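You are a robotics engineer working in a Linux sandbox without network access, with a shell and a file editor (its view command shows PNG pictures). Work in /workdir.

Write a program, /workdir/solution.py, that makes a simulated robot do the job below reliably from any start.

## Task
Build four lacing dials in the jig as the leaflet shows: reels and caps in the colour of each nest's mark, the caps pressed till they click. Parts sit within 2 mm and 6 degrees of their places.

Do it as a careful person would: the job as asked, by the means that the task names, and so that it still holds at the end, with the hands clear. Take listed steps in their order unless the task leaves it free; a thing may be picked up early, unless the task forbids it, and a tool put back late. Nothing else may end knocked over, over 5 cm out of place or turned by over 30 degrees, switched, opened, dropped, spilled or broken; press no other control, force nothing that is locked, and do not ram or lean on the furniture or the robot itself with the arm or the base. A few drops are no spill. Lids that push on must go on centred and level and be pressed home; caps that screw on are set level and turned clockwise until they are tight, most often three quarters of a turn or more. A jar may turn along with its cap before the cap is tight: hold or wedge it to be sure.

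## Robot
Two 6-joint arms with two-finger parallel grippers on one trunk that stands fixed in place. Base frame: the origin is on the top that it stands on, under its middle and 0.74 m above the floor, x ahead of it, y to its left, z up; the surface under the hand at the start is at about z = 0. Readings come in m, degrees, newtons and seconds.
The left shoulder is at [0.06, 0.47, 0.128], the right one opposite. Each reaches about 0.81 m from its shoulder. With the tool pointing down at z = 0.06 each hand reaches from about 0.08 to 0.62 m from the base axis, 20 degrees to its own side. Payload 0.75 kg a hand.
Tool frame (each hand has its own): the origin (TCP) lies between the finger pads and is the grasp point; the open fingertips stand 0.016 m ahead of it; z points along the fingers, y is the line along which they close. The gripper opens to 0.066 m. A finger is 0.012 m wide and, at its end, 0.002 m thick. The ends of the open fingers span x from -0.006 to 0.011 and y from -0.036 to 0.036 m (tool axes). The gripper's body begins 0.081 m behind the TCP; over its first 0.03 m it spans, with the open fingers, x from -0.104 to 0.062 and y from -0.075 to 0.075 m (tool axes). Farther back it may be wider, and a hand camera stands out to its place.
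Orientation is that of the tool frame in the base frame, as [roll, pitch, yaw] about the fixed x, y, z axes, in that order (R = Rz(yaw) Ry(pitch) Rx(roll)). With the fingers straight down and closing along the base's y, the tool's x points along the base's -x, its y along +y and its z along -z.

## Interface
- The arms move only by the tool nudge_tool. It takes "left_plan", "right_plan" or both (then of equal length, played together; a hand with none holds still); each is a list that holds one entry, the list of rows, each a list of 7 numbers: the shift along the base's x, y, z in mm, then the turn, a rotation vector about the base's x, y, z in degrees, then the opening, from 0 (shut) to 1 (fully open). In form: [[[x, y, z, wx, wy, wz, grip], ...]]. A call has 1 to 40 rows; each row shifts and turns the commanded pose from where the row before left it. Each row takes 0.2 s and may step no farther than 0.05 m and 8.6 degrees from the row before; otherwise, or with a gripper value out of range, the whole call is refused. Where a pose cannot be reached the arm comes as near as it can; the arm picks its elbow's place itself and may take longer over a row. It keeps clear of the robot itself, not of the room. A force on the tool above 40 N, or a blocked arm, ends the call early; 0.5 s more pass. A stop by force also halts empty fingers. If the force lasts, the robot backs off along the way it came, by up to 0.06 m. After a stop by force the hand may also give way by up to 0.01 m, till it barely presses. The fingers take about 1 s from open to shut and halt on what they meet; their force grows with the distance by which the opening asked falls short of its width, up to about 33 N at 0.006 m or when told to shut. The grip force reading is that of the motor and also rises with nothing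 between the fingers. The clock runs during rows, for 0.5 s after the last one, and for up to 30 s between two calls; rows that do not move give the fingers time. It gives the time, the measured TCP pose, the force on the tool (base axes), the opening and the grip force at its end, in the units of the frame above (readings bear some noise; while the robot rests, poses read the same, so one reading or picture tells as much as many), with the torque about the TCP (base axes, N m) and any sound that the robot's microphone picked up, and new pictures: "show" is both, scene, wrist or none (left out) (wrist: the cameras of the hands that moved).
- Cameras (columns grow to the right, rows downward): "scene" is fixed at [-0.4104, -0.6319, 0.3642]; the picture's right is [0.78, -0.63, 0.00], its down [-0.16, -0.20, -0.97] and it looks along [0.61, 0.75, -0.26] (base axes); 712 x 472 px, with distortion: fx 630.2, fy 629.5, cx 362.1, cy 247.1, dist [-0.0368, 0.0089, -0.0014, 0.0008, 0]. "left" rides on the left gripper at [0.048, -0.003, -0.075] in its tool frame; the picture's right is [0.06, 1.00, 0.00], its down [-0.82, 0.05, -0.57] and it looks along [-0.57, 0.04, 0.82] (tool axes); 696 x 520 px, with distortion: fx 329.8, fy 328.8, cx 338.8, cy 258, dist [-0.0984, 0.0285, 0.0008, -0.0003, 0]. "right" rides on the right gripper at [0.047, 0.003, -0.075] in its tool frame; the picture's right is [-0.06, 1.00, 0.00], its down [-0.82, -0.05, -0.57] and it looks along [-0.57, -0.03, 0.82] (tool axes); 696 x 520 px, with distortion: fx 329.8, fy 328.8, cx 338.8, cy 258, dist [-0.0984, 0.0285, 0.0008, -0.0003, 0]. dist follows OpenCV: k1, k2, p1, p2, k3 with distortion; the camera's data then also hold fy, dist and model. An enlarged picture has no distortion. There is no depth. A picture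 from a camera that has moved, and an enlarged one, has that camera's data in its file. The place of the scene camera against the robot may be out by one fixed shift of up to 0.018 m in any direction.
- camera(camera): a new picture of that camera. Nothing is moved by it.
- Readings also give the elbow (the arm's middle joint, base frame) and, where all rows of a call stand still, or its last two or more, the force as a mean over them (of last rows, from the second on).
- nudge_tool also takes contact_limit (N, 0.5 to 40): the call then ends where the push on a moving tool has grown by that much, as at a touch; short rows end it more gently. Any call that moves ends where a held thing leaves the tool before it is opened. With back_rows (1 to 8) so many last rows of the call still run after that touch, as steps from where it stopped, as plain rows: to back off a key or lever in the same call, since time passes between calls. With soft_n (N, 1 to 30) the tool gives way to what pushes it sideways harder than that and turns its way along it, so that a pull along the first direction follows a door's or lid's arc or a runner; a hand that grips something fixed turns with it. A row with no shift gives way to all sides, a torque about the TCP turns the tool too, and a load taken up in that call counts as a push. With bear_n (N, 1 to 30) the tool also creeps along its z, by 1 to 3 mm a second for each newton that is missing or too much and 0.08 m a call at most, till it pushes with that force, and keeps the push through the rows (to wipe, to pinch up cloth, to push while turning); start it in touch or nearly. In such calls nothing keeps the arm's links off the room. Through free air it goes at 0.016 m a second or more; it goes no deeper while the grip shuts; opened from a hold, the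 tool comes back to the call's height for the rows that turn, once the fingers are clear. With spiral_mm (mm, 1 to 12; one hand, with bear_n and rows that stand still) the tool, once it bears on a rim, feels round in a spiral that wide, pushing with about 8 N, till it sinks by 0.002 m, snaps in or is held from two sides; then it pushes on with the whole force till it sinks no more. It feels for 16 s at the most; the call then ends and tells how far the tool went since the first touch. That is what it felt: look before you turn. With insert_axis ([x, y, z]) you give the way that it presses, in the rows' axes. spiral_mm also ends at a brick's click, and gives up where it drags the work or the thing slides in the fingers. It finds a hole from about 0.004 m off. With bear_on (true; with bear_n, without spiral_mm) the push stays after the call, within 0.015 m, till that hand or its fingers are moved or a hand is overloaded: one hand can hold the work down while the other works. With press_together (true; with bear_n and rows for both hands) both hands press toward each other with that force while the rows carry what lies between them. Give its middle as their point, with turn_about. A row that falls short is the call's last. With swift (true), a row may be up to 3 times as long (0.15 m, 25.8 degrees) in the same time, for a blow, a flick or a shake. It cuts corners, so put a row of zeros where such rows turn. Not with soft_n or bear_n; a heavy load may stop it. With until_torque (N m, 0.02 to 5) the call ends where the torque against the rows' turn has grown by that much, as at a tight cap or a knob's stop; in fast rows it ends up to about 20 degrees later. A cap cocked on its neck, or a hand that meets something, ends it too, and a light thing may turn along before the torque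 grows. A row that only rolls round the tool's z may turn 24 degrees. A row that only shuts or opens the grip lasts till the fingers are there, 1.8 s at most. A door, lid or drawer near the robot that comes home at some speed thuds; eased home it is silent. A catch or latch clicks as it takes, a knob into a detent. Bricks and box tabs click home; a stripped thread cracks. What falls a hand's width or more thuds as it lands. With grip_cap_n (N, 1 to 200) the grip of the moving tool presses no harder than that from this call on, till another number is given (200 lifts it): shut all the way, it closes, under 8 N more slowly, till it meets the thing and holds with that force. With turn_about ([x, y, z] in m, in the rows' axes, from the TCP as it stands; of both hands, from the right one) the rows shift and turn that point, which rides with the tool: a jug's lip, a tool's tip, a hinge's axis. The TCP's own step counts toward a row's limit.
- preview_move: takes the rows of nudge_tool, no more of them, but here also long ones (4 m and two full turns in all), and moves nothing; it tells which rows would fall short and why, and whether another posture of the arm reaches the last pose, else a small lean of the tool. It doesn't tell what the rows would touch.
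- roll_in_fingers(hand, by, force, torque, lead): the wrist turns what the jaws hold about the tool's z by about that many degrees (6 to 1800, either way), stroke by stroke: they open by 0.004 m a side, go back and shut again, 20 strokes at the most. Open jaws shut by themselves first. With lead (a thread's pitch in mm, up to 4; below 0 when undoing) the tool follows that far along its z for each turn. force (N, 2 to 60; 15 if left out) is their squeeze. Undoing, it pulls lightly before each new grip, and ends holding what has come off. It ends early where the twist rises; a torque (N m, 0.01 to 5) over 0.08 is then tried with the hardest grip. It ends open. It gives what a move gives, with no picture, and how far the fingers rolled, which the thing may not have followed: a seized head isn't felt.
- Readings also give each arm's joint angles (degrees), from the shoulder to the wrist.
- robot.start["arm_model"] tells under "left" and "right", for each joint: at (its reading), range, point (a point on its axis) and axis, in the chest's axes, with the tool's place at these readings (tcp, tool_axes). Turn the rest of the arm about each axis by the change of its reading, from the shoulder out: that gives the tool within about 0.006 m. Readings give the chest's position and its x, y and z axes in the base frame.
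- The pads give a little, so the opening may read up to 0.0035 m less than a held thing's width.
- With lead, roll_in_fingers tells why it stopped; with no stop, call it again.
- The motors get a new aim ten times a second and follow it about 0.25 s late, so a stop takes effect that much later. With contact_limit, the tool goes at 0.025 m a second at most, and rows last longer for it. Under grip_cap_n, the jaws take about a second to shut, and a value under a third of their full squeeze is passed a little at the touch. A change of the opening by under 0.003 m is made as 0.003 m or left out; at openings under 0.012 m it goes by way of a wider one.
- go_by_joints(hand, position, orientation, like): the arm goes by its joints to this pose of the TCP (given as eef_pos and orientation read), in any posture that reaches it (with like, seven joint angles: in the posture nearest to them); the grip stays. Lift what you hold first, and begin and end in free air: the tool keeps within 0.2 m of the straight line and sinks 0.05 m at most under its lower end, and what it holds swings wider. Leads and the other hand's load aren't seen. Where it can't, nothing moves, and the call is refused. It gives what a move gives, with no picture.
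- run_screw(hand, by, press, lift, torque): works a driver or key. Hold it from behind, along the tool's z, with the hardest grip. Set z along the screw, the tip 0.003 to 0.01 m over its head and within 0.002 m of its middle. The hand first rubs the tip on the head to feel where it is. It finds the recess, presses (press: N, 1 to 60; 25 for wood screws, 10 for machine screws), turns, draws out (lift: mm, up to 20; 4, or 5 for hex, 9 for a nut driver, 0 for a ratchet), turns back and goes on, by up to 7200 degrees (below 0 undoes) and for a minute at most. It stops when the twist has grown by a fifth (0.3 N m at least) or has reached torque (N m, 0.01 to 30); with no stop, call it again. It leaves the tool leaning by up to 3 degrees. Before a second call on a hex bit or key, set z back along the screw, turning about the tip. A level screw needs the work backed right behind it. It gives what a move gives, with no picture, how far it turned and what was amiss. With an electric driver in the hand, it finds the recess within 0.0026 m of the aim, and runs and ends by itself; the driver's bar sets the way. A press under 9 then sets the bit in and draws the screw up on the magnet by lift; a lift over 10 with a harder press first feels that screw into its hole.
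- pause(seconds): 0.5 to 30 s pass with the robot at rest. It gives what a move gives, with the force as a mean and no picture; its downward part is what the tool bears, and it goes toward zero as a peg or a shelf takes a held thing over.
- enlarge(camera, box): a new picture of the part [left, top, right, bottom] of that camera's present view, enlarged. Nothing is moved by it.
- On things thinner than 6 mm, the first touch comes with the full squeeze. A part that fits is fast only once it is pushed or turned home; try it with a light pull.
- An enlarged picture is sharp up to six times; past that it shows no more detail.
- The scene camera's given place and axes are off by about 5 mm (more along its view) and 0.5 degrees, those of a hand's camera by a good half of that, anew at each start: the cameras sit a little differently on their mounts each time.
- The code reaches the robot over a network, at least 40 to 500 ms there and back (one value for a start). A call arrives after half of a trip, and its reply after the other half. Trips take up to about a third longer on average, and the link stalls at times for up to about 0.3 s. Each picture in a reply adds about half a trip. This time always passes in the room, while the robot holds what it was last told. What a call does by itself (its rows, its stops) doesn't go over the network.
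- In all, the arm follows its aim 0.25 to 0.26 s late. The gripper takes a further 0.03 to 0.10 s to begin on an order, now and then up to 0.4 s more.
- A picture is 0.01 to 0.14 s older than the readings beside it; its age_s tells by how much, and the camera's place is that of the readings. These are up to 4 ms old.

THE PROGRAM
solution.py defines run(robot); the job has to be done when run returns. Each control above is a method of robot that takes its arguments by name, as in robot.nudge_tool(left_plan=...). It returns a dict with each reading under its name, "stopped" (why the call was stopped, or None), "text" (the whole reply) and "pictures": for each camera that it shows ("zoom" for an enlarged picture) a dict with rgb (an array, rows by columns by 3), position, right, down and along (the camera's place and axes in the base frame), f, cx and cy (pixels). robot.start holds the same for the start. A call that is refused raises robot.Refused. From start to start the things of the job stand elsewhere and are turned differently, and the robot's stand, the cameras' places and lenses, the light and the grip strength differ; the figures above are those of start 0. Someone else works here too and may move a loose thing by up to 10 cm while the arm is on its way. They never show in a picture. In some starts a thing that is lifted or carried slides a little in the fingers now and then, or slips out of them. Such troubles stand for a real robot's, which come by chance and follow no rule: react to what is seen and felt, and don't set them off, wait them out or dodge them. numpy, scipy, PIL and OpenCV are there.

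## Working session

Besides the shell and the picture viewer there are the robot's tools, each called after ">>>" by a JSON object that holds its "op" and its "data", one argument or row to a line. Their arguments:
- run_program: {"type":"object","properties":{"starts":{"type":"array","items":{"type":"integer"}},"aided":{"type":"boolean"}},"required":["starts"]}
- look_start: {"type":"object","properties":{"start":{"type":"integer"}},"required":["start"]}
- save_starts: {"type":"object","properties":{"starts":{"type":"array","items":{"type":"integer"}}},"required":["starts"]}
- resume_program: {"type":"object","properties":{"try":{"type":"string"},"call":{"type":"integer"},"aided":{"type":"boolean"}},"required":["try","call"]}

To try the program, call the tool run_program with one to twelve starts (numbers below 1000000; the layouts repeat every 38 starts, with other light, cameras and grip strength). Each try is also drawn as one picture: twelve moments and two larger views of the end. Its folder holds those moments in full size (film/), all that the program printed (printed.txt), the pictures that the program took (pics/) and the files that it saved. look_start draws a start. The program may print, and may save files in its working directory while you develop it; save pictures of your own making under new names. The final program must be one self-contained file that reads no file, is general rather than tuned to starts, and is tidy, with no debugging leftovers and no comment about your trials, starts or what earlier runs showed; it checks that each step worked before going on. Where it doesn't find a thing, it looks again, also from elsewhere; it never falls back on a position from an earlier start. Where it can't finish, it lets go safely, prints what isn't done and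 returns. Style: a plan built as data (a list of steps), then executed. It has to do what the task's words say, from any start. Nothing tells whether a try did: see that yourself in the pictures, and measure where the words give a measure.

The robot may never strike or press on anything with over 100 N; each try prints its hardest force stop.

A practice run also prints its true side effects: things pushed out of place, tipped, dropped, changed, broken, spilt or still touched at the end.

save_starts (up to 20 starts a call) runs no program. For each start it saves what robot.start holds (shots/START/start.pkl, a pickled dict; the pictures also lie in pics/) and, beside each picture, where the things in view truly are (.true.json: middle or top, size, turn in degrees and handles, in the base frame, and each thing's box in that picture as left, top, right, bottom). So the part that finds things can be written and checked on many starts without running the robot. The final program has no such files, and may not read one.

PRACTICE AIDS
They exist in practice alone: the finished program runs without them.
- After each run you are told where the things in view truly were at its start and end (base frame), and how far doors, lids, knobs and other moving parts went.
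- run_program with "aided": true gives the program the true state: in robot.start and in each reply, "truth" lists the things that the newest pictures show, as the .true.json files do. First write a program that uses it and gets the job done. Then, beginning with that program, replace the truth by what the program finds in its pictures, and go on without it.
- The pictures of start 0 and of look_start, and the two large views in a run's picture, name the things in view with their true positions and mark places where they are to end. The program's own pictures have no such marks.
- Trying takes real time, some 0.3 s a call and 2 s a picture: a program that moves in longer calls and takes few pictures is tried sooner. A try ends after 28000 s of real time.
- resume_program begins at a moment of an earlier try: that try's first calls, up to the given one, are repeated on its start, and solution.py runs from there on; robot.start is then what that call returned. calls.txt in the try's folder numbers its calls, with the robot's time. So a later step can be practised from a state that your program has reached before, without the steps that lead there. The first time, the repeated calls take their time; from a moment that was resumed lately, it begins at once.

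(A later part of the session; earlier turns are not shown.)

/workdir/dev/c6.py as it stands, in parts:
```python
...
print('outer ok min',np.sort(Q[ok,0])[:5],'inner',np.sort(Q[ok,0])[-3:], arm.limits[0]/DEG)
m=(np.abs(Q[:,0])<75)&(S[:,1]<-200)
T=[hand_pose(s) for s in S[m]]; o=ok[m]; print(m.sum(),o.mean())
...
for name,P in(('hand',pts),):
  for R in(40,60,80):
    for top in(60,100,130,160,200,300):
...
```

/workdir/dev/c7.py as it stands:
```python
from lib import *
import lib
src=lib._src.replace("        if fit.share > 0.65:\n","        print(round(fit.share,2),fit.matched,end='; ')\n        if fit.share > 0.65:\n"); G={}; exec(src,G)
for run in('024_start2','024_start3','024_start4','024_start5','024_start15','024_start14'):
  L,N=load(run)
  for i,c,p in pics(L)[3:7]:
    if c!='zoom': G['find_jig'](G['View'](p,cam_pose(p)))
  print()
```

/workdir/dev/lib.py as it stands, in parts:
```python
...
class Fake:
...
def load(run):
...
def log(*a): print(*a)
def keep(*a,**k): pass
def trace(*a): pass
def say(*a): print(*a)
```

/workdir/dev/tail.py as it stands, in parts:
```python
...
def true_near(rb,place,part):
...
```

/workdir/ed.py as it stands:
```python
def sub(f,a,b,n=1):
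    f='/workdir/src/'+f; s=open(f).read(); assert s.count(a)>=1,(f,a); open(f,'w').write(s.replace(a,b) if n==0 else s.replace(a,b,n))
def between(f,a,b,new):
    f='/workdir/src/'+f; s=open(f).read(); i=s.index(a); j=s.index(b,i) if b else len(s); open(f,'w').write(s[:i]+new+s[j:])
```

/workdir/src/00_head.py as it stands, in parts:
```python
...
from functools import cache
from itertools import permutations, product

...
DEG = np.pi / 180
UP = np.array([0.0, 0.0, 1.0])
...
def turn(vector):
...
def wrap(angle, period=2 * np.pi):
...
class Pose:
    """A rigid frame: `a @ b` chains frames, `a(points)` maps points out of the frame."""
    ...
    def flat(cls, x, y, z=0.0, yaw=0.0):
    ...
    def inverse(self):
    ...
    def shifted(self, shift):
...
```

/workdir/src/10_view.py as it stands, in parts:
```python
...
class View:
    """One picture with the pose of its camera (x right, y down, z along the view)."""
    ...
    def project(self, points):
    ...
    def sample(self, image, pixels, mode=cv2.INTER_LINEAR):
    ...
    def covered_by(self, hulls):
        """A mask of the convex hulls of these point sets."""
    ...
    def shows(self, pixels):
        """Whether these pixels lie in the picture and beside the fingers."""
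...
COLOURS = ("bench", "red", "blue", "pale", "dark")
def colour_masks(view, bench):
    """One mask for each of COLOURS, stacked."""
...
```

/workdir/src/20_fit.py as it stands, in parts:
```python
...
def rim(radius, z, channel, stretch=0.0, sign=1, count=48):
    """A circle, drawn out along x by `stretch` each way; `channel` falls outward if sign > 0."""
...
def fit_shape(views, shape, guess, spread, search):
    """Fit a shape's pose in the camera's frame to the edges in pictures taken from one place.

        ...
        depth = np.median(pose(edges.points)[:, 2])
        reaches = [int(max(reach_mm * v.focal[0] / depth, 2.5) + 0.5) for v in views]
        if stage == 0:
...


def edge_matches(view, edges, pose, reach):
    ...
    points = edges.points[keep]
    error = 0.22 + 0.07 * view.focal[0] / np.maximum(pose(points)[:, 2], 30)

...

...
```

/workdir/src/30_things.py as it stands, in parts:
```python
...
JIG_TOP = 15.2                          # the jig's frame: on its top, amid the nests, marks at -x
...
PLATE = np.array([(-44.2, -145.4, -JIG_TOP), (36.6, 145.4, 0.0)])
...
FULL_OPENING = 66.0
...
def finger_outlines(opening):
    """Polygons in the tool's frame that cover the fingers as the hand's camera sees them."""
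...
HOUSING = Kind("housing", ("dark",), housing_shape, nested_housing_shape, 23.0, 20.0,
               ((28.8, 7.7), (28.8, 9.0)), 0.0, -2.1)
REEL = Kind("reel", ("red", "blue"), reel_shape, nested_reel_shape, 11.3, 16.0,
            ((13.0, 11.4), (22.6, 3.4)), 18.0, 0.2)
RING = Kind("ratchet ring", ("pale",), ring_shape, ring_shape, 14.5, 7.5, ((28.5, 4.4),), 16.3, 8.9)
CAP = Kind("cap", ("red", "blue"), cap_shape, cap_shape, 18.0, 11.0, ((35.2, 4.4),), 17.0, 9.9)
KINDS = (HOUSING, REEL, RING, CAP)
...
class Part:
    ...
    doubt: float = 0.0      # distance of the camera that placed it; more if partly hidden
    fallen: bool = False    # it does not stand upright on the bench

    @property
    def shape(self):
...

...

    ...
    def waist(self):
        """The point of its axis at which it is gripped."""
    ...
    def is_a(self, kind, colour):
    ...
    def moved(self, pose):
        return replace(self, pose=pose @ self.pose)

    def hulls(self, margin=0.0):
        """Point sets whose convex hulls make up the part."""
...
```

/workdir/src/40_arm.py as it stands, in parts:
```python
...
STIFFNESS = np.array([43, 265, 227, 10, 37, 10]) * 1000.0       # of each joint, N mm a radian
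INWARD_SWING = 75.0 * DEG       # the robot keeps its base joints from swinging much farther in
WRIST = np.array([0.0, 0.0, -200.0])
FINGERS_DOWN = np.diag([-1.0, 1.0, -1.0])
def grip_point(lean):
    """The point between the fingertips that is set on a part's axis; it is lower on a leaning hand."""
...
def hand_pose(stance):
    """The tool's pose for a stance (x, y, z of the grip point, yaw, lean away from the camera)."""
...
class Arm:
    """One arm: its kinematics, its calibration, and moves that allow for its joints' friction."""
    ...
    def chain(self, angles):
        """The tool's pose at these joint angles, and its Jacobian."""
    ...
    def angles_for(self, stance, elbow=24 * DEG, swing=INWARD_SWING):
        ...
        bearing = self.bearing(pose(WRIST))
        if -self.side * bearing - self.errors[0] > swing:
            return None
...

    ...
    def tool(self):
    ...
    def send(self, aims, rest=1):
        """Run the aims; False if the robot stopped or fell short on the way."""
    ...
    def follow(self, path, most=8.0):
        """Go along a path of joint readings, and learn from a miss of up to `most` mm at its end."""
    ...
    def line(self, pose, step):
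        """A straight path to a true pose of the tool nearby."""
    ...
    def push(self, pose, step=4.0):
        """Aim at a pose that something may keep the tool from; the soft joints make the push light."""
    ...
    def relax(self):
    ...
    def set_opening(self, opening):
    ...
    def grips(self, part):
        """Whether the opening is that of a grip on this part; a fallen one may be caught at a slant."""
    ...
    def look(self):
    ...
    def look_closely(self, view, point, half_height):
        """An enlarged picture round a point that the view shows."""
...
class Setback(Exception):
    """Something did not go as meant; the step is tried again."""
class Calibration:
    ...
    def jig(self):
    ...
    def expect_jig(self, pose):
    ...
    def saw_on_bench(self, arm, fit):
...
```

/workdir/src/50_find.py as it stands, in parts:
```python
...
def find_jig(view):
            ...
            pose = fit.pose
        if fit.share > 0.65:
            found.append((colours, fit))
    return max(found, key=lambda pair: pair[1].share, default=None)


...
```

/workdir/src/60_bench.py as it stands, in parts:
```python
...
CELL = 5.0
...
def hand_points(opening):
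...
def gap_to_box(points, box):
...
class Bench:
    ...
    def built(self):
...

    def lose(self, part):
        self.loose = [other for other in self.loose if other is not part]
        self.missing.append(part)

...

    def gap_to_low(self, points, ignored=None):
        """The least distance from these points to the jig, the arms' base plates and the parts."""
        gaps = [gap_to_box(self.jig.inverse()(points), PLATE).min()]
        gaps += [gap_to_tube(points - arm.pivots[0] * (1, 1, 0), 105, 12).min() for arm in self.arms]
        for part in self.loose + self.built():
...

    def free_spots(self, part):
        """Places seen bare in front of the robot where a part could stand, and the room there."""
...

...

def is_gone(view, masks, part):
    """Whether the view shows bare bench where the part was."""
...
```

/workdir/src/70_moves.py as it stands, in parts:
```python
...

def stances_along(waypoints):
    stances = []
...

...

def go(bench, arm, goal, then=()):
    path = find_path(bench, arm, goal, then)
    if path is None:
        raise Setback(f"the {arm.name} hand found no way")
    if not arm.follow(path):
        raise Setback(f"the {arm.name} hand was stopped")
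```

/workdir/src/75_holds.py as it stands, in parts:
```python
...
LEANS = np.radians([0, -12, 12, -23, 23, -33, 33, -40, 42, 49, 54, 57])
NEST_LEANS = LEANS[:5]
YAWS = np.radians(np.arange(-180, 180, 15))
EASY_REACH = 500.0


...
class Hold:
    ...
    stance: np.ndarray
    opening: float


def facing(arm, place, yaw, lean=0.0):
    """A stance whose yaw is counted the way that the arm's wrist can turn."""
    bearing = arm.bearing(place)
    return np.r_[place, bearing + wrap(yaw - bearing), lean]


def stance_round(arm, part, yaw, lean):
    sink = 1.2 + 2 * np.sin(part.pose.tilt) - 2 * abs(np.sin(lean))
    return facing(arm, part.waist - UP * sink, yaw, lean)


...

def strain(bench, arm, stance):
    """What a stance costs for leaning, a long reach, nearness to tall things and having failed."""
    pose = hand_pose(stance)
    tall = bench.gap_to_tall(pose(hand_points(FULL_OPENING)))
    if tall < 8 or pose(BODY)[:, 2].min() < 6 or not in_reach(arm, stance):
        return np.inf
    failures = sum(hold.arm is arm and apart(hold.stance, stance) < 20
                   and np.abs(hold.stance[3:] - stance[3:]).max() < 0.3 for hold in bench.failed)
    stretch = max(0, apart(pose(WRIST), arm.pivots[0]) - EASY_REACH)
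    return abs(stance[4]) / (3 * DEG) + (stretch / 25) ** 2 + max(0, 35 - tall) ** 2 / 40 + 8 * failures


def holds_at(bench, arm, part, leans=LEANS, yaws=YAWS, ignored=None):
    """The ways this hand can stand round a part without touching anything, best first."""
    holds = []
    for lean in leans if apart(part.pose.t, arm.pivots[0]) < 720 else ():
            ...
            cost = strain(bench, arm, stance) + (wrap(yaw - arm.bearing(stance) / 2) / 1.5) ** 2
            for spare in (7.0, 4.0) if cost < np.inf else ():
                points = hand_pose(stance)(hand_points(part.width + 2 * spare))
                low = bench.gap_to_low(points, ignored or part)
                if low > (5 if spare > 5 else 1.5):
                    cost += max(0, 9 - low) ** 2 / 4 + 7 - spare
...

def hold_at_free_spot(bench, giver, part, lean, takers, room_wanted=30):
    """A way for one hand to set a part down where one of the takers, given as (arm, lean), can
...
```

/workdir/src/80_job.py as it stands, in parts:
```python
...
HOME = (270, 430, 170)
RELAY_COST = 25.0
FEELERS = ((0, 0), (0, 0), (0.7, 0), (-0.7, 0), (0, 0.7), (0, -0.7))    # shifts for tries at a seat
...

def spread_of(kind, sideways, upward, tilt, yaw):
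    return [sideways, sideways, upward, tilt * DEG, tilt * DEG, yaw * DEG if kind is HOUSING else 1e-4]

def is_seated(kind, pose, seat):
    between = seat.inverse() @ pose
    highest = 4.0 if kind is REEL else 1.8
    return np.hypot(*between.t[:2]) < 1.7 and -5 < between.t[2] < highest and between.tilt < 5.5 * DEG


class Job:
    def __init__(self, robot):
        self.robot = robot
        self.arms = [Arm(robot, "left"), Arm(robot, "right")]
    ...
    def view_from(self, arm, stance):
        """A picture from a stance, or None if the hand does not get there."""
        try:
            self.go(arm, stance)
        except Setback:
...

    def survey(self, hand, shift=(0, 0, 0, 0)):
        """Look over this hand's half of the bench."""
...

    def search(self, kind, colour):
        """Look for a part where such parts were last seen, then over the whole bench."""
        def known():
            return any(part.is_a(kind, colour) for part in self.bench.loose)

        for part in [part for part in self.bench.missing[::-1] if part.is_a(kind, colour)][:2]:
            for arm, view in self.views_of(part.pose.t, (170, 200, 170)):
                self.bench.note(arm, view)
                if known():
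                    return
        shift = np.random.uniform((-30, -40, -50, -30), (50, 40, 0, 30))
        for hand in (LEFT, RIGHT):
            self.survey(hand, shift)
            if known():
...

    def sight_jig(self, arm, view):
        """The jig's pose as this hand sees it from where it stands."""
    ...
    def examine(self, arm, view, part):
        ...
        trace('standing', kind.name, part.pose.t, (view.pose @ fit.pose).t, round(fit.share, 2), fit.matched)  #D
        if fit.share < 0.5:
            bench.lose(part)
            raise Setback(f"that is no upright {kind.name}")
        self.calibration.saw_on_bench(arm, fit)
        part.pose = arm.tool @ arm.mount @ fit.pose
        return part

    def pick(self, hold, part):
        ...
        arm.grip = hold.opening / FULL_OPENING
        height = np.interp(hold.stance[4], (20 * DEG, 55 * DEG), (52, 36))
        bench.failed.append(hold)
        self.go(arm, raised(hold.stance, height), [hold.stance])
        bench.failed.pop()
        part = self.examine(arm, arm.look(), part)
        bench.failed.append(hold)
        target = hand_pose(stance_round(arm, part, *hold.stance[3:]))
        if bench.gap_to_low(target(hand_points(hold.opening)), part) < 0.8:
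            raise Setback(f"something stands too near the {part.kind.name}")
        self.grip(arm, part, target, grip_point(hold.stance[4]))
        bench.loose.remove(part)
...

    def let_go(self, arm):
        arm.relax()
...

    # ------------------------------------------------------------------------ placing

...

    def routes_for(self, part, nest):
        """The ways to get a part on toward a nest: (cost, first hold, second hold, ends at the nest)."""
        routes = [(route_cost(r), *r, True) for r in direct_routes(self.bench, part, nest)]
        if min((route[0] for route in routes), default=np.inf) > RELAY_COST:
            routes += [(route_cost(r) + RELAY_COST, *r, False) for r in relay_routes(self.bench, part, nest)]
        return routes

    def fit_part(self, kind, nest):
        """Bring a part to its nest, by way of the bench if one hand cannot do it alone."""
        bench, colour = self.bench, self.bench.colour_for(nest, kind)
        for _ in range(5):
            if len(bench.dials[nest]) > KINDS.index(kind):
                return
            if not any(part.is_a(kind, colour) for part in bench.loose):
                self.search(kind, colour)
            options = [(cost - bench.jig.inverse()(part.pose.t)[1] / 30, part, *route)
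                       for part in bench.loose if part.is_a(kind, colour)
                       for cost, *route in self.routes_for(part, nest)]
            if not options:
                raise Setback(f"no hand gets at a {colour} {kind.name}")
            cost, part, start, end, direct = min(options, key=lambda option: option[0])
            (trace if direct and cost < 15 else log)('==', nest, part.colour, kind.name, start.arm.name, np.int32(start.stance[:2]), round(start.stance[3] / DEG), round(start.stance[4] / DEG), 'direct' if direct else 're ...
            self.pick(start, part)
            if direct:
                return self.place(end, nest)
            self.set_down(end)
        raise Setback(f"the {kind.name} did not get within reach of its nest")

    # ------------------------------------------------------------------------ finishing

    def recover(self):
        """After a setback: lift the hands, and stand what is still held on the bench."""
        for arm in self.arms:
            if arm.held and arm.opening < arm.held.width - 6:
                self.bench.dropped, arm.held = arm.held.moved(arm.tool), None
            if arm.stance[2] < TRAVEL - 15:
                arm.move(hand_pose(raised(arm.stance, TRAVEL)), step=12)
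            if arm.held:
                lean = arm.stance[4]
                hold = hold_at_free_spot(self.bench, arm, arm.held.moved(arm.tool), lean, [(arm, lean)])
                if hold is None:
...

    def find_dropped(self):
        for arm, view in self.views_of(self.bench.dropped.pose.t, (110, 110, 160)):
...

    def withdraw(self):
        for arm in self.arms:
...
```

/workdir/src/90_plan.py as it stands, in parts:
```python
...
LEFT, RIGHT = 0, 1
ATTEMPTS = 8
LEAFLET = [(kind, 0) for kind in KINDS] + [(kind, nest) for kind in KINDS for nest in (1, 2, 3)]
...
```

```bash
cd /workdir/dev; sed -i 's/m=(np.abs(Q\[:,0\])<75)&(S\[:,1\]<-200)/m=(Q[:,0]<75)\&(Q[:,0]>-50)\&(S[:,1]<-200)/; s/for R in(40,60,80)/for R in(0,40,60,80)/' c6.py; python3 c6.py | tail -6 | cut -c1-200
cd ..; python3 - <<'E'
from ed import *
f='20_fit.py'
sub(f,"    error = 0.22 + 0.07 * view.focal[0]","    error = 0.3 + 0.065 * view.focal[0]")
sub(f,"        reaches = [int(max(reach_mm * v.focal[0] / depth, 2.5) + 0.5) for v in views]","        reaches = [int(max(reach_mm * v.focal[0] / depth, 6 - stage, 3) + 0.5) for v in views]")
E
cd dev; sed -i 's/G\[.View.\](p,cam_pose(p))/Arm(Fake(L[0][2]),c).view_of(p) if 0 else G["View"](p,cam_pose(p),[Arm(Fake(L[0][2]),c).mount.inverse()(o) for o in finger_outlines(66)])/' c7.py; python3 c7.py
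```

```text
(np.int64(18), 'hand', 40, 60, np.float64(68.0), array([ 78.45,  80.81,  81.51,  88.63]))
(np.int64(19), 'hand', 60, 60, np.float64(51.0), array([ 68.52,  72.88,  77.29,  78.36]))
(np.int64(20), 'hand', 80, 100, np.float64(19.0), array([ 32.74,  33.44,  33.87,  34.48]))
(np.int64(22), 'hand', 80, 60, np.float64(34.0), array([ 66.32,  66.87,  67.14,  68.20]))
[-11.28  34.45 -76.89 -76.89 188.49] 21 [  5.84   7.07   8.46  12.52  13.66  25.08] [-24.77 -24.49 -18.39 -14.25  -6.51  -4.52]
post [ 0.00  0.00  0.00  0.00  0.00  6.53] [  0.42   9.65  10.33  11.41  13.31  13.70  14.85  14.88]
0.34 152; 0.64 280; 0.31 142; 0.5 175; 
0.3 130; 0.85 274; 
0.36 156; 0.94 331; 
0.33 147; 0.83 279; 

0.39 118; 0.93 436; 
```

```bash
cd /workdir; python3 - <<'E'
from ed import *
sub('50_find.py',"        if fit.share > 0.65:\n","        if fit.share > 0.55:\n")
f='40_arm.py'
sub(f,"INWARD_SWING = 75.0 * DEG       # the robot keeps its base joints from swinging much farther in\n","INWARD_SWING, OUTWARD_SWING = 75.0 * DEG, 55.0 * DEG           # how far the robot lets its base joints go\n")
sub(f,"        if -self.side * bearing - self.errors[0] > swing:","        if not -OUTWARD_SWING < -self.side * bearing - self.errors[0] < swing:")
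f='70_moves.py'
sub(f,'''def go(bench, arm, goal, then=()):
    path = find_path(bench, arm, goal, then)
    if path is None:
        raise Setback(f"the {arm.name} hand found no way")
''','''class NoWay(Setback):
    """The hand stayed where it was, as no way led to its goal."""


def go(bench, arm, goal, then=()):
    path = find_path(bench, arm, goal, then)
    if path is None:
        raise NoWay(f"the {arm.name} hand found no way")
''')
sub(f,'''def stances_along(''','''def toward(stance, place, distance):
    way = np.r_[place[:2] - stance[:2], 0, 0, 0]
    return stance + way * min(1, distance / np.linalg.norm(way))


def stances_along(''')
f='75_holds.py'
sub(f,'''    opening: float

''','''    opening: float

    @property
    def margins(self):
        """The stance, and one a little nearer the arm's base that corrections may lead to."""
        return [self.stance, toward(self.stance, self.arm.pivots[0], 8) - (0, 0, 2, 0, 0)]

''')
between(f,'def strain(','def holds_at(','''def strain(bench, arm, stance):
    """What a stance costs for leaning, a long or cramped reach, tall things near and having failed."""
    pose = hand_pose(stance)
    tall = bench.gap_to_tall(pose(hand_points(FULL_OPENING)))
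    cramp = 215 - np.linalg.norm(pose((-11, 0, -77)) - (*arm.pivots[0, :2], 35))
    if tall < 8 or cramp > 45 or pose(BODY)[:, 2].min() < 5 or not in_reach(arm, stance):
        return np.inf
    failures = sum(hold.arm is arm and apart(hold.stance, stance) < 20
                   and np.abs(hold.stance[3:] - stance[3:]).max() < 0.3 for hold in bench.failed)
    stretch = apart(pose(WRIST), arm.pivots[0]) - EASY_REACH
    excess = np.maximum([stretch / 25, cramp / 6, (35 - tall) / 6], 0)
    return abs(stance[4]) / (3 * DEG) + excess @ excess + 10 * failures


''')
between(f,'def hold_at_free_spot',None,'''def hold_at_free_spot(bench, giver, part, lean, taker, taking_leans, room_wanted=30, ignored=None):
    """A way for one hand to set a part down where another, or the same, can pick it up; or None.

    Its cost counts the picking up as well."""
    spots, room = bench.free_spots(part.kind, ignored)
    reach = np.array([np.linalg.norm((spots - arm.pivots[0])[:, :2], axis=1) for arm in (giver, taker)])
    excess = np.maximum(np.maximum(reach - EASY_REACH, 0) / 25, np.maximum(300 - reach, 0) / 50)
    costs = np.sum(excess ** 2, axis=0) + np.maximum(room_wanted - room, 0) ** 2 / room_wanted
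    holds, tried = [], []
    for spot in spots[np.argsort(costs + reach[0] / 500)]:
        if len(holds) == 4 or len(tried) == 30:
            break
        if all(apart(spot, other) > 25 for other in tried):
            tried.append(spot)
            there = part.moved(Pose(t=spot - (*part.waist[:2], part.lowest)))
            for taking in holds_at(bench, taker, there, taking_leans, YAWS[::2], ignored)[:1]:
                holds += [replace(hold, cost=hold.cost + taking.cost + len(tried))
                          for hold in holds_at(bench, giver, there, [lean], YAWS, ignored)[:1]]
    return min(holds, key=lambda hold: hold.cost, default=None)


def relay_routes(bench, part, nest):
    """Ways to set an upright part down where it can be taken on to the nest; the costs count that."""
    starts = [hold for giver in bench.arms for hold in holds_at(bench, giver, part)[:1]]
    for taker in bench.arms:
        ends = [hold_at_nest(bench, taker, part, nest, lean, YAWS[::2]) for lean in NEST_LEANS]
        last = min(filter(None, ends), key=lambda hold: hold.cost, default=None)
        for start in starts if last else ():
            end = hold_at_free_spot(bench, start.arm, part, start.stance[4], taker, last.stance[4:], ignored=part)
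            if end:
                yield start, replace(end, cost=end.cost + last.cost)


def holds_across(bench, arm, part, lean):
    """This hand's holds at a fallen part that close square to its axis."""
    axis = part.pose.R[:, 2]
    slant = np.hypot(*axis[:2])
    swerves = YAWS if slant < 0.2 else np.radians([0, 180, 12, -12, 168, -168])
    return holds_at(bench, arm, part, [lean], np.arctan2(axis[1], axis[0]) + swerves)


def righting_routes(bench, part):
    """Ways to set a fallen part down more nearly upright, by leaning the hand from one side to
    the other; failing that, ways to move it as it lies to a place with room for that."""
    turning, moving = [], []
    for arm, lean in product(bench.arms, LEANS):
        for start in holds_across(bench, arm, part, lean)[:6]:
            axis = turn(-UP * start.stance[3]) @ part.pose.R[:, 2]
            upright = wrap(lean - np.arctan2(-axis[0], axis[2]))
            final = np.clip(upright, *(EDGE_LEANS if abs(upright) > 100 * DEG else NEAR_LEANS))
            left = abs(final - upright)
            if left < 88 * DEG and left < max(part.pose.tilt - 30 * DEG, DEG):
                turning.append((start.cost + left / (2 * DEG), start, final))
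            moving.append((start.cost + 100, start, lean))
    for options in (turning, moving):
        for cost, start, final in sorted(options, key=lambda option: option[0])[:4]:
            spin = turn(hand_pose(start.stance).R[:, 1] * (start.stance[4] - final))
            after = part.moved(Pose(spin))
            next_leans = np.radians([49, 54] if after.pose.tilt > 120 * DEG else [0])
            end = hold_at_free_spot(bench, start.arm, after, final, start.arm, next_leans, 60, part)
            if end:
                yield replace(start, cost=cost), replace(end, opening=part.width + 14)
                return


def route_cost(route):
    return route[0].cost + route[1].cost
''')
sub(f,"NEST_LEANS = LEANS[:5]\n","NEST_LEANS = LEANS[:5]\nNEAR_LEANS = np.radians([-36, 50])      # how far the hand may lean to set a part down about upright\nEDGE_LEANS = np.radians([-44, 59])      # and on its edge\n")
sub(f,'''    return facing(arm, part.waist - UP * sink, yaw, lean)
''','''    place = part.waist - UP * sink
    place[2] = max(place[2], part.floor + 0.8 + 2 * abs(np.sin(lean)))
    return facing(arm, place, yaw, lean)
''')
sub(f,'''            for spare in (7.0, 4.0) if cost < np.inf else ():
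                points = hand_pose(stance)(hand_points(part.width + 2 * spare))
                low = bench.gap_to_low(points, ignored or part)
''','''            for spare in (7.0, 4.0) if cost < np.inf else ():
                low = bench.clearance(stance, part.width + 2 * spare, ignored or part, part.floor)
''')
f='30_things.py'
sub(f,"    fallen: bool = False    # it does not stand upright on the bench\n","    fallen: bool = False    # it does not stand upright on the bench\n    floor: float = 0.0      # height of the surface round it\n")
sub(f,"        return replace(self, pose=pose @ self.pose)","        return replace(self, pose=pose @ self.pose, floor=0.0)")
f='60_bench.py'
between(f,'    def gap_to_low','        gaps += [gap_to_tube(points - arm.pivots[0] * (1, 1, 0), 105','''    def clearance(self, stance, opening, ignored, floor):
        """The least distance from a hand to the arms' base plates, the parts, and the jig unless
        that is the floor on which it works."""
        points = hand_pose(stance)(hand_points(opening))
        gaps = [gap_to_box(self.jig.inverse()(points + UP * 6 * (floor > 0)), PLATE).min()]
''')
sub(f,"def free_spots(self, part):","def free_spots(self, kind, ignored):")
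sub(f,"for other in self.loose if other is not part]\n        room = np.min(gaps, axis=0) - part.kind.radius","for other in self.loose if other is not ignored]\n        room = np.min(gaps, axis=0) - kind.radius")
sub(f,'''    def lose(self, part):''','''    def take_in(self, part):
        """Enter a part that was found after a fall: as seated in a nest, as standing, or as fallen."""
        in_jig = part.moved(self.jig.inverse())
        for nest, dial in enumerate(self.dials):
            seat = self.seat(nest, part.kind)
            due = len(dial) == KINDS.index(part.kind) and part.colour == self.colour_for(nest, part.kind)
            if due and part.kind is not CAP and is_seated(part.kind, in_jig.pose, seat):
                dial.append(Part(part.kind, part.colour, seat))
                return
        part.fallen = part.pose.tilt > 10 * DEG or part.lowest > 5
        over_jig = gap_to_box(in_jig.middle[None] * (1, 1, 0), PLATE)[0] == 0
        part.floor = JIG_TOP * over_jig
        if not part.fallen:
            part.pose, part.doubt = Pose.flat(*part.pose.t[:2], 0, part.pose.yaw), 300.0
        self.loose.append(part)

    def lose(self, part):''')
sub(f,'''def is_gone(''','''def is_seated(kind, pose, seat):
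    between = seat.inverse() @ pose
    highest = 4.0 if kind is REEL else 1.8
    square = kind is not HOUSING or abs(wrap(between.yaw, np.pi)) < 5 * DEG
    return (np.hypot(*between.t[:2]) < 1.7 and -5 < between.t[2] < highest
            and between.tilt < 5.5 * DEG and square)


def is_gone(''')
f='80_job.py'
between(f,'def is_seated','class Job','')
sub(f,"RELAY_COST = 25.0","RELAY_COST = 15.0")
sub(f,"        if bench.gap_to_low(target(hand_points(hold.opening)), part) < 0.8:","        if bench.clearance(stance, hold.opening, part, part.floor) < 0.8:")
sub(f,"        target = hand_pose(stance_round(arm, part, *hold.stance[3:]))\n","        stance = stance_round(arm, part, *hold.stance[3:])\n")
sub(f,"self.grip(arm, part, target, grip_point(hold.stance[4]))","self.grip(arm, part, hand_pose(stance), grip_point(stance[4]))")
sub(f,"[hold.stance])","hold.margins)",0)
sub(f,'''        height = np.interp(hold.stance[4], (20 * DEG, 55 * DEG), (52, 36))
''','''        height = np.interp(hold.stance[4], (20 * DEG, 55 * DEG), (52, 36)) + max(part.lowest, 0)
''')
sub(f,'''        """A picture from a stance, or None if the hand does not get there."""
''','''        """A picture from a stance, or None if the hand does not get there."""
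        arm.grip = 1.0
''')
E
cat > src/55_hunt.py <<'E'

# ---------------------------------------------------------------------------- finding a fallen part

PATCH, PATCH_PIXEL, TILE = 144, 0.6, 28.0       # a patch's pixels, the mm of one, and the mm between patches
BINS = 8                                        # directions of edges that are told apart


@cache
def templates(kind, colour):
    """How a part looks in any attitude and at a few sizes: for each, its axes in the camera's
    frame and its size, then the offsets in a patch of some of its edge points and of its body."""
    shape, eye = kind.shape(colour), np.array([0, 0, -150.0])
    body = np.vstack([rim(max((inner + outer) / 2, 0.8 * outer), (low + high) / 2, colour, stretch,
                          count=int(outer)).points for inner, outer, low, high, stretch in shape.solids])
    spins = np.arange(0, np.pi, 30 * DEG) if kind is HOUSING else [0]
    found = []
    for tilt in np.radians(np.arange(0, 91 if kind in (RING, CAP) else 181, 15)):
        bearings = np.linspace(0, 2 * np.pi, max(1, round(24 * np.sin(tilt))), endpoint=False)
        for bearing, spin in product(bearings, spins):
            axes = turn(UP * bearing) @ turn((0, np.pi - tilt, 0)) @ turn(UP * spin)
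            pose = Pose(axes, -axes[:, 2] * kind.height / 2)
            edges = shape.edges(pose.inverse()(eye)).moved(pose)
            edges = edges[np.linspace(0, len(edges.points) - 1, 56).astype(int)]
            bins = np.rint(np.arctan2(edges.along[:, 0], -edges.along[:, 1]) / np.pi * BINS) % BINS
            for size in (0.94, 1.0, 1.06):
                offsets = [np.rint(p[:, :2] / (1 - p[:, 2:] / eye[2]) * size / PATCH_PIXEL) @ (1, PATCH)
                           for p in (edges.points, pose(body))]
                found.append((axes, size, np.int32(offsets[0] + bins * PATCH ** 2), np.int32(offsets[1])))
    return [np.array(column) for column in zip(*found)]


def patch_toward(view, point):
    """A camera turned straight at a point, and where the view shows each pixel of its patch."""
    ray = point - view.pose.t
    distance = np.linalg.norm(ray)
    right = np.cross(view.pose.R[:, 1], ray)
    right /= np.linalg.norm(right)
    camera = Pose(np.c_[right, np.cross(ray / distance, right), ray / distance], view.pose.t)
    x, y = np.meshgrid(*[(np.arange(PATCH) - PATCH / 2) * PATCH_PIXEL] * 2)
    return camera, distance, view.project(camera(np.stack([x, y, 0 * x + distance], -1)))


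def edge_maps(patch, shown):
    """For each direction, how clearly an edge runs near each pixel of a patch (0 to 1)."""
    logs = np.log(cv2.GaussianBlur(patch, (0, 0), 0.6) + 25)
    slopes = np.stack([cv2.Sobel(logs, cv2.CV_32F, *way) / 8 for way in ((1, 0), (0, 1))], -1)
    steepest = np.argmax(np.linalg.norm(slopes, axis=-1), axis=-1)
    slope = np.take_along_axis(slopes, steepest[..., None, None], axis=2)[:, :, 0]
    strength = np.clip(np.linalg.norm(slope, axis=-1) / 0.04 - 0.25, 0, 1)
    angle = np.arctan2(slope[..., 1], slope[..., 0])
    maps = [cv2.dilate(strength * np.cos(angle - k * np.pi / BINS) ** 10, np.ones((3, 3))) for k in range(BINS)]
    return np.float32([np.where(shown, cv2.GaussianBlur(m, (3, 3), 0), 0.4) for m in maps])


def guesses_near(view, mask, unknown, kind, colour, point):
    """The best (score, pose) of a part in any attitude about a point; `mask` shows its colour and
    `unknown` where no known part lies."""
    axes, sizes, edge_offsets, body_offsets = templates(kind, colour)
    camera, distance, pixels = patch_toward(view, point)
    shown = view.shows(pixels)
    coloured = view.sample(mask, pixels) * shown
    fresh = coloured * view.sample(unknown, pixels)
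    steps = np.arange(-24, 25, 2) + PATCH // 2
    middles = (steps[:, None] * PATCH + steps).ravel()
    middles = middles[cv2.blur(fresh, (int(1.6 * kind.radius / PATCH_PIXEL),) * 2).ravel()[middles] > 0.15]
    if not len(middles):
        return []
    fine = view.focal[0] * PATCH_PIXEL / distance
    maps = edge_maps(view.sample(cv2.GaussianBlur(view.smooth, (0, 0), 0.3 * fine), pixels), shown).ravel()
    edges, body, new = (sum(image.ravel()[column[:, None] + middles] for column in offsets.T) / offsets.shape[1]
                        for image, offsets in ((maps, edge_offsets), (coloured, body_offsets), (fresh, body_offsets)))
    scores = edges * np.minimum(body / 0.75, 1) ** 2 * np.minimum(new / 0.4, 1)
    guesses = []
    for best in np.argsort(-scores.max(axis=1))[:40]:
        row, column = divmod(middles[np.argmax(scores[best])], PATCH)
        middle = np.r_[(np.array([column, row]) - PATCH / 2) * PATCH_PIXEL, distance] / sizes[best]
        pose = camera @ Pose(axes[best], middle - axes[best][:, 2] * kind.height / 2)
        if all(pose.R[:, 2] @ other.R[:, 2] < np.cos(25 * DEG) for _, other in guesses):
            guesses.append((scores[best].max(), pose))
    return guesses[:4]


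def turned_over(part):
    flip = Pose(turn((np.pi, 0, 0)), UP * part.kind.height)
    return replace(part, pose=part.pose @ flip)


def shows_its_top(view, part):
    """Whether the face of a ring or cap that is turned to the camera is its top: the ring's is
    plain where its foot is stepped, and the cap's bears a pale badge."""
    height = part.kind.height * (part.pose.inverse()(view.pose.t)[2] > 0)
    radii = np.linspace(8.7, 12.7, 17) if part.kind is RING else np.linspace(1, 7, 7)
    pixels = view.project(part.pose(np.stack([rim(radius, height, "pale").points for radius in radii], 1)))
    colours = view.sample(cv2.GaussianBlur(view.smooth, (0, 0), 1.5), pixels)[view.shows(pixels).all(axis=1)]
    if not len(colours):
        return True
    if part.kind is CAP:
        trace('  badge', np.median(colours.min(axis=2) / (colours.max(axis=2) + 1)))  #D
        return np.median(colours.min(axis=2) / (colours.max(axis=2) + 1)) > 0.62
    light = np.log(colours.mean(axis=2) + 4)
    trace('  plain', np.percentile(np.abs(light[:, 3:] - light[:, :-3]).max(axis=1), (25, 50, 75)) * 100)  #D
    return np.median(np.abs(light[:, 3:] - light[:, :-3]).max(axis=1)) < 0.04


def fit_fallen(view, kind, colour, guesses):
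    """Fit a part to an enlarged picture from guessed poses; the part and its share of edges found."""
    def refined(part):
        pose = view.pose.inverse() @ part.pose
        for search in (2.5, 1.2, 1.2):
            fit = fit_shape([view], part.shape, pose, spread_of(kind, 6, 6, 10, 15), search)
            pose = fit.pose
        return replace(part, pose=view.pose @ pose), fit

    part, fit = max((refined(Part(kind, colour, pose)) for pose in guesses),
                    key=lambda pair: pair[1].share * pair[1].matched)
    if kind in (RING, CAP) and shows_its_top(view, part) != (part.pose.inverse()(view.pose.t)[2] > 0):
        part, fit = refined(turned_over(part))
    return part, fit.share


def spread_of(kind, sideways, upward, tilt, yaw):
    return [sideways, sideways, upward, tilt * DEG, tilt * DEG, yaw * DEG if kind is HOUSING else 1e-4]
E
python3 - <<'E'
from ed import *
f='80_job.py'
between(f,'def spread_of','class Job','')
between(f,'    def find_dropped','    def withdraw','')
sub(f,'''    def sight_jig(self''','''    def identify(self, arm, view, kind, colour, point):
        """How a part lies about a point, in whatever attitude, by an enlarged picture; or None."""
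        close = arm.look_closely(view, point, kind.radius + 20)
        guesses = self.bench.guesses(arm, close, kind, colour, [point])
        if not guesses:
            return None
        part, share = fit_fallen(close, kind, colour, [pose for _, pose in guesses])
        log('identify', kind.name, round(guesses[0][0], 2), round(share, 2), part.middle, round(part.pose.tilt / DEG), round(part.lowest, 1), true_near(self.robot, part.middle, part))  #D
        keep('fallen', kind=kind.name, colour=colour, arm=arm.name, pose=close.pose.inverse() @ part.pose, cam=close.pose, mount=arm.mount, opening=arm.opening, point=point)  #D
        others = [other for other in self.bench.loose + self.bench.built() if other.is_a(kind, colour)]
        is_new = all(np.linalg.norm(other.middle - part.middle) > 6.5 for other in others)
        return part if share > 0.5 and is_new and -7 < part.lowest < 45 else None

    def hunt(self, arm, view, kind, colour):
        """Look all over a view for a part that may lie anyhow; True if it was found."""
        keep('hunt', kind=kind.name, colour=colour, arm=arm.name, cam=view.pose, mount=arm.mount, opening=arm.opening, jig=self.bench.jig, green=self.bench.green[arm], known=[(p.kind.name, p.colour, p.pose.R, p.pose.t) for p in self.bench.loose + self.bench.built()])  #D
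        tried = []
        for score, pose in self.bench.guesses(arm, view, kind, colour, self.bench.tiles(view)):
            point = pose(UP * kind.height / 2)
            if score > 0.4 and len(tried) < 3 and all(apart(point, other) > 14 for other in tried):
                tried.append(point)
                part = self.identify(arm, view, kind, colour, point)
                if part:
                    self.bench.take_in(part)
                    return True
        return False

    def find_dropped(self):
        """Look for the part that fell: round the place where it did, then along the jig."""
        bench, part = self.bench, self.bench.dropped
        places = [(part.middle, (100, 130, 170))] + [(bench.jig((0, y, 0)), (110, 110)) for y in (70, -70)]
        views = (pair for place, heights in places for pair in self.views_of(place, heights))
        if not any(self.hunt(arm, view, part.kind, part.colour) for arm, view in views):
            bench.missing.append(part)
        bench.dropped = None

    def sight_jig(self''')
between(f,'    def search(self','    def identify','''    def search(self, kind, colour):
        """Look for a part where such parts were last seen, then over the whole bench."""
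        bench = self.bench
        shift = np.random.uniform((-30, -40, -70, -30), (50, 40, 0, 30))
        last_seen = [part.pose.t for part in bench.missing[::-1] if part.is_a(kind, colour)][:2]
        tours = [self.views_of(place, (170, 200, 170)) for place in last_seen]
        for arm, view in chain(*tours, *(self.tour(arm, shift) for arm in self.arms)):
            bench.note(arm, view)
            if any(part.is_a(kind, colour) for part in bench.loose) or self.hunt(arm, view, kind, colour):
                return
        raise Setback(f"no {colour} {kind.name} is in sight")

''')
between(f,'    def survey(self','    def search(self','''    def tour(self, arm, shift=0):
        """Pictures that cover this hand's half of the bench."""
        for x, y, z, yaw in np.insert(SURVEY, 2, 240, axis=1) + shift:
            view = self.view_from(arm, stance_at(x, y * arm.side, z, yaw * arm.side * DEG))
            if view:
                yield arm, view

    def survey(self, hand):
        for arm, view in self.tour(self.arms[hand]):
            self.bench.note(arm, view)
        trace([(p.colour[0]+p.kind.name[:2],int(p.pose.t[0]),int(p.pose.t[1])) for p in self.bench.loose])  #D
        keep('map',gap=self.bench.leaflet_gap,bare=self.bench.seen_bare,pale=self.bench.seen_pale)  #D

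''')
sub('00_head.py','import permutations, product','import chain, permutations, product')
sub(f,'''        if fit.share < 0.5:
            bench.lose(part)
            raise Setback(f"that is no upright {kind.name}")
        self.calibration.saw_on_bench(arm, fit)
        part.pose = arm.tool @ arm.mount @ fit.pose
        return part
''','''        part.pose = close.pose @ fit.pose
        if fit.share < 0.65 or kind in (RING, CAP) and not shows_its_top(close, part):
            return self.examine_fallen(arm, view, part)
        self.calibration.saw_on_bench(arm, fit)
        part.pose = arm.tool @ arm.mount @ fit.pose
        return part

    def examine_fallen(self, arm, view, part):
        """Find from close by just how a part lies; it is a setback if that is not as was thought."""
        bench, kind = self.bench, part.kind
        bench.loose.remove(part)
        seen = self.identify(arm, view, kind, part.colour, part.middle)
        if seen is None:
            bench.dropped = part
            raise Setback(f"the {kind.name} does not show clearly")
        pose = seen.pose
        bench.take_in(seen)
        if (seen not in bench.loose or seen.fallen != part.fallen or apart(seen.middle, part.middle) > 14
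                or pose.R[:, 2] @ part.pose.R[:, 2] < np.cos(14 * DEG)):
            raise Setback(f"the {kind.name} lies otherwise than it seemed")
        seen.pose = pose
        return seen
''')
sub(f,"        part = self.examine(arm, arm.look(), part)\n","        part = (self.examine_fallen if part.fallen else self.examine)(arm, arm.look(), part)\n")
between(f,'    def let_go(','    # ------------------------------------------------------------------------ placing','''    def let_go(self, arm, spare=8):
        arm.relax()
        part, arm.held = arm.held.moved(arm.tool), None
        arm.set_opening(part.width + spare)
        return part

    def set_down(self, hold):
        """Put the held part on the bench: upright if it nearly is, else as the hold turns it."""
        arm, bench, kind = hold.arm, self.bench, hold.arm.held.kind
        bench.failed.append(hold)
        self.go(arm, raised(hold.stance, hold.stance[2] + 38), hold.margins)
        bench.note(arm, arm.look())
        if any(apart(p.pose.t, hold.stance) < p.kind.radius + kind.radius + 6 for p in bench.loose):
            raise Setback("the free spot is taken")
        if not arm.grips(arm.held):
            raise Setback(f"the {kind.name} has slipped")
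        target = hand_pose(hold.stance)
        if (target @ arm.held.pose).tilt < 8 * DEG and not arm.held.fallen:
            target = tool_for(arm, Pose.flat(*hold.stance[:2], 0, (arm.tool @ arm.held.pose).yaw))
        target = target.shifted(UP * -arm.held.moved(target).lowest)
        self.settle(arm, target.shifted(UP * 7), (3, 2), 3)
        for depth in (1.5, 4.0):
            arm.push(target.shifted(UP * -depth))
            if held_miss(arm, target)[2] < 0.5:
                break
        trace('set down', held_miss(arm, target), arm.held.moved(arm.tool).pose.tilt / DEG)  #D
        part = self.let_go(arm, 14 if arm.held.fallen else 8)
        bench.failed.pop()
        if part.fallen or part.pose.tilt > 10 * DEG:
            bench.dropped = part
        else:
            bench.take_in(part)

''')
between(f,'    def routes_for(','    def withdraw','''    def routes_for(self, part, nest):
        """The ways to get a part on toward a nest: (cost, first hold, second hold, ends at the nest)."""
        if part.fallen:
            return [(route_cost(r), *r, False) for r in righting_routes(self.bench, part)]
        routes = [(route_cost(r), *r, True) for r in direct_routes(self.bench, part, nest)]
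        if min((route[0] for route in routes), default=np.inf) > RELAY_COST + 10:
            routes += [(route_cost(r) + RELAY_COST, *r, False) for r in relay_routes(self.bench, part, nest)]
        return routes

    def next_move(self, kind, nest):
        """Choose a part for a nest and its route; one that lies on the jig goes first."""
        bench, colour = self.bench, self.bench.colour_for(nest, kind)
        if not any(part.is_a(kind, colour) for part in bench.loose):
            self.search(kind, colour)
        parts = [part for part in bench.loose if part.is_a(kind, colour)]
        for choice in ([part for part in parts if part.fallen], [part for part in parts if not part.fallen]):
            options = [(cost - bench.jig.inverse()(part.pose.t)[1] / 30, part, *route)
                       for part in choice for cost, *route in self.routes_for(part, nest)]
            if options:
                cost, part, start, end, direct = min(options, key=lambda option: option[0])  #D
                (trace if direct and cost < 15 else log)('==', nest, part.colour, kind.name, start.arm.name, np.int32(start.stance[:3]), np.int32(start.stance[3:] / DEG), 'direct' if direct else 'right' if part.fallen else 'relay', np.int32(end.stance[:3]), np.int32(end.stance[3:] / DEG), round(cost, 1))  #D
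                return min(options, key=lambda option: option[0])[1:]
        raise Setback(f"no hand gets at a {colour} {kind.name}")

    def fit_part(self, kind, nest):
        """Bring a part to its nest, by way of the bench if one hand cannot do it in one go."""
        for _ in range(12):
            if self.bench.dropped:
                self.find_dropped()
            if len(self.bench.dials[nest]) > KINDS.index(kind):
                return
            part, start, end, direct = self.next_move(kind, nest)
            try:
                self.pick(start, part)
            except NoWay:
                self.bench.failed.append(start)
                continue
            if direct:
                return self.place(end, nest)
            self.set_down(end)
        raise Setback(f"the {kind.name} did not get within reach of its nest")

    # ------------------------------------------------------------------------ finishing

    def recover(self):
        """After a setback: lift the hands into the open, and stand what is still held on the bench."""
        for arm in self.arms:
            if arm.held and arm.opening < arm.held.width - 6:
                self.bench.dropped, arm.held = arm.held.moved(arm.tool), None
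            lifted = raised(arm.stance, TRAVEL)
            for stance in (lifted, toward(lifted, np.array([300, 250 * arm.side]), 25)):
                if arm.stance[2] < 2 * TRAVEL:
                    arm.follow(arm.line(hand_pose(stance), 12))
            if arm.held:
                lean = arm.stance[4]
                hold = hold_at_free_spot(self.bench, arm, arm.held.moved(arm.tool), lean, arm, LEANS[:5])
                if hold is None:
                    raise Setback("there is no free spot on the bench")
                self.set_down(hold)

''')
f='60_bench.py'
sub(f,'''    def take_in(self''','''    def tiles(self, view):
        """Points over the bench and the jig that this view shows from near by."""
        step = round(TILE / CELL - 0.5)
        points = self.cells[::step, ::step][self.leaflet_gap[::step, ::step] > 0]
        points = points + np.outer(np.where(gap_to_box(self.jig.inverse()(points), PLATE) < 10, 25, 9), UP)
        near = np.linalg.norm((points - view.pose.t)[:, :2], axis=1) < 1.1 * view.pose.t[2]
        return points[near & view.shows(view.project(points))]

    def guesses(self, arm, view, kind, colour, points):
        """Scored poses, best first, in which a part that is not on the map may lie near these points."""
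        mask = np.ascontiguousarray(colour_masks(view, self.green[arm])[..., COLOURS.index(colour)])
        known = [hull for part in self.loose + self.built() if part.colour == colour for hull in part.hulls(1.0)]
        unknown = np.float32(1 - view.covered_by(known))
        guesses = [guess for point in points for guess in guesses_near(view, mask, unknown, kind, colour, point)]
        return sorted(guesses, key=lambda guess: -guess[0])

    def take_in(self''')
sub('90_plan.py','ATTEMPTS = 8','ATTEMPTS = 10')
E
cat > dev/x8.py <<'E'

# practice only: let parts fall on purpose, to exercise the recovery
_rng=np.random.default_rng(); _place=Job.place; _left=[6]
def _dropping(self,hold,nest):
    arm=hold.arm
    if _left[0]>0 and _rng.random()<0.4:
        _left[0]-=1
        for _ in range(12):
            s=hold.stance+np.r_[_rng.uniform(-70,35),_rng.uniform(-45,45),0,_rng.uniform(-1,1),0]; s[2]=_rng.uniform(65,85); s[4]=_rng.choice([-35,40,57])*DEG
            try: self.go(arm,s)
            except NoWay: continue
            arm.grip=(arm.held.width+10)/66
            rows=[[0,0,0,*(arm.tool.R[:,1]*np.sign(s[4])*-4).tolist(),arm.grip]]*2
            arm.send([arm.aim.shifted(np.r_[_rng.normal(0,12,2),3])],rest=3); arm.set_opening(0)
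            say('DROP',arm.held.kind.name); raise Setback('let fall')
    return _place(self,hold,nest)
Job.place=_dropping
E
./build.sh dev dev/x8.py; cd dev; cat > c8.py <<'E'
from lib import *
import time
L,N=load('024_start4')
for i,t,n in N:
    if t=='dropped':
        p=next(iter(L[i][2]['pictures'].values())); v=View(p,n['cam'],[n['mount'].inverse()(o) for o in finger_outlines(n['opening'])])
        arms=[Arm(Fake(L[0][2]),h) for h in('left','right')]; b=Bench(arms); b.calibration.expect_jig(n['jig']); b.masks(arms[0],v); b.note_leaflet(v,b.masks(arms[0],v))
        t0=time.time(); T=b.tiles(v); G=b.guesses(arms[0],v,RING,'pale',T)
        print(len(T),round(time.time()-t0,1),[(round(float(s),2),np.int32(q(UP*4)).tolist(),round(q.tilt/DEG)) for s,q in G[:7]])
E
python3 c8.py
```

```text
2044 solution.py
66 2.1 [(0.97, [325, 83, 12], 9), (0.97, [326, 82, 13], 39), (0.95, [279, 6, 41], 95), (0.95, [280, -2, 31], 97), (0.93, [320, 88, 34], 47), (0.93, [321, 85, 23], 25), (0.92, [319, -41, 44], 56)]
73 1.7 [(0.97, [325, 85, 13], 10), (0.97, [514, 56, -1], 137), (0.96, [323, 84, 24], 26), (0.95, [323, 83, 24], 16), (0.95, [322, 83, 24], 19), (0.94, [462, 44, 19], 134), (0.93, [514, 56, -2], 43)]
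113 1.6 [(0.91, [279, 83, 8], 91), (0.91, [281, 172, 9], 88), (0.91, [282, 64, 38], 90), (0.89, [281, 80, 10], 89), (0.88, [280, 83, 7], 94), (0.87, [486, 138, -6], 101), (0.87, [280, 146, 8], 88)]src:1167: RuntimeWarning: overflow encountered in multiply
```

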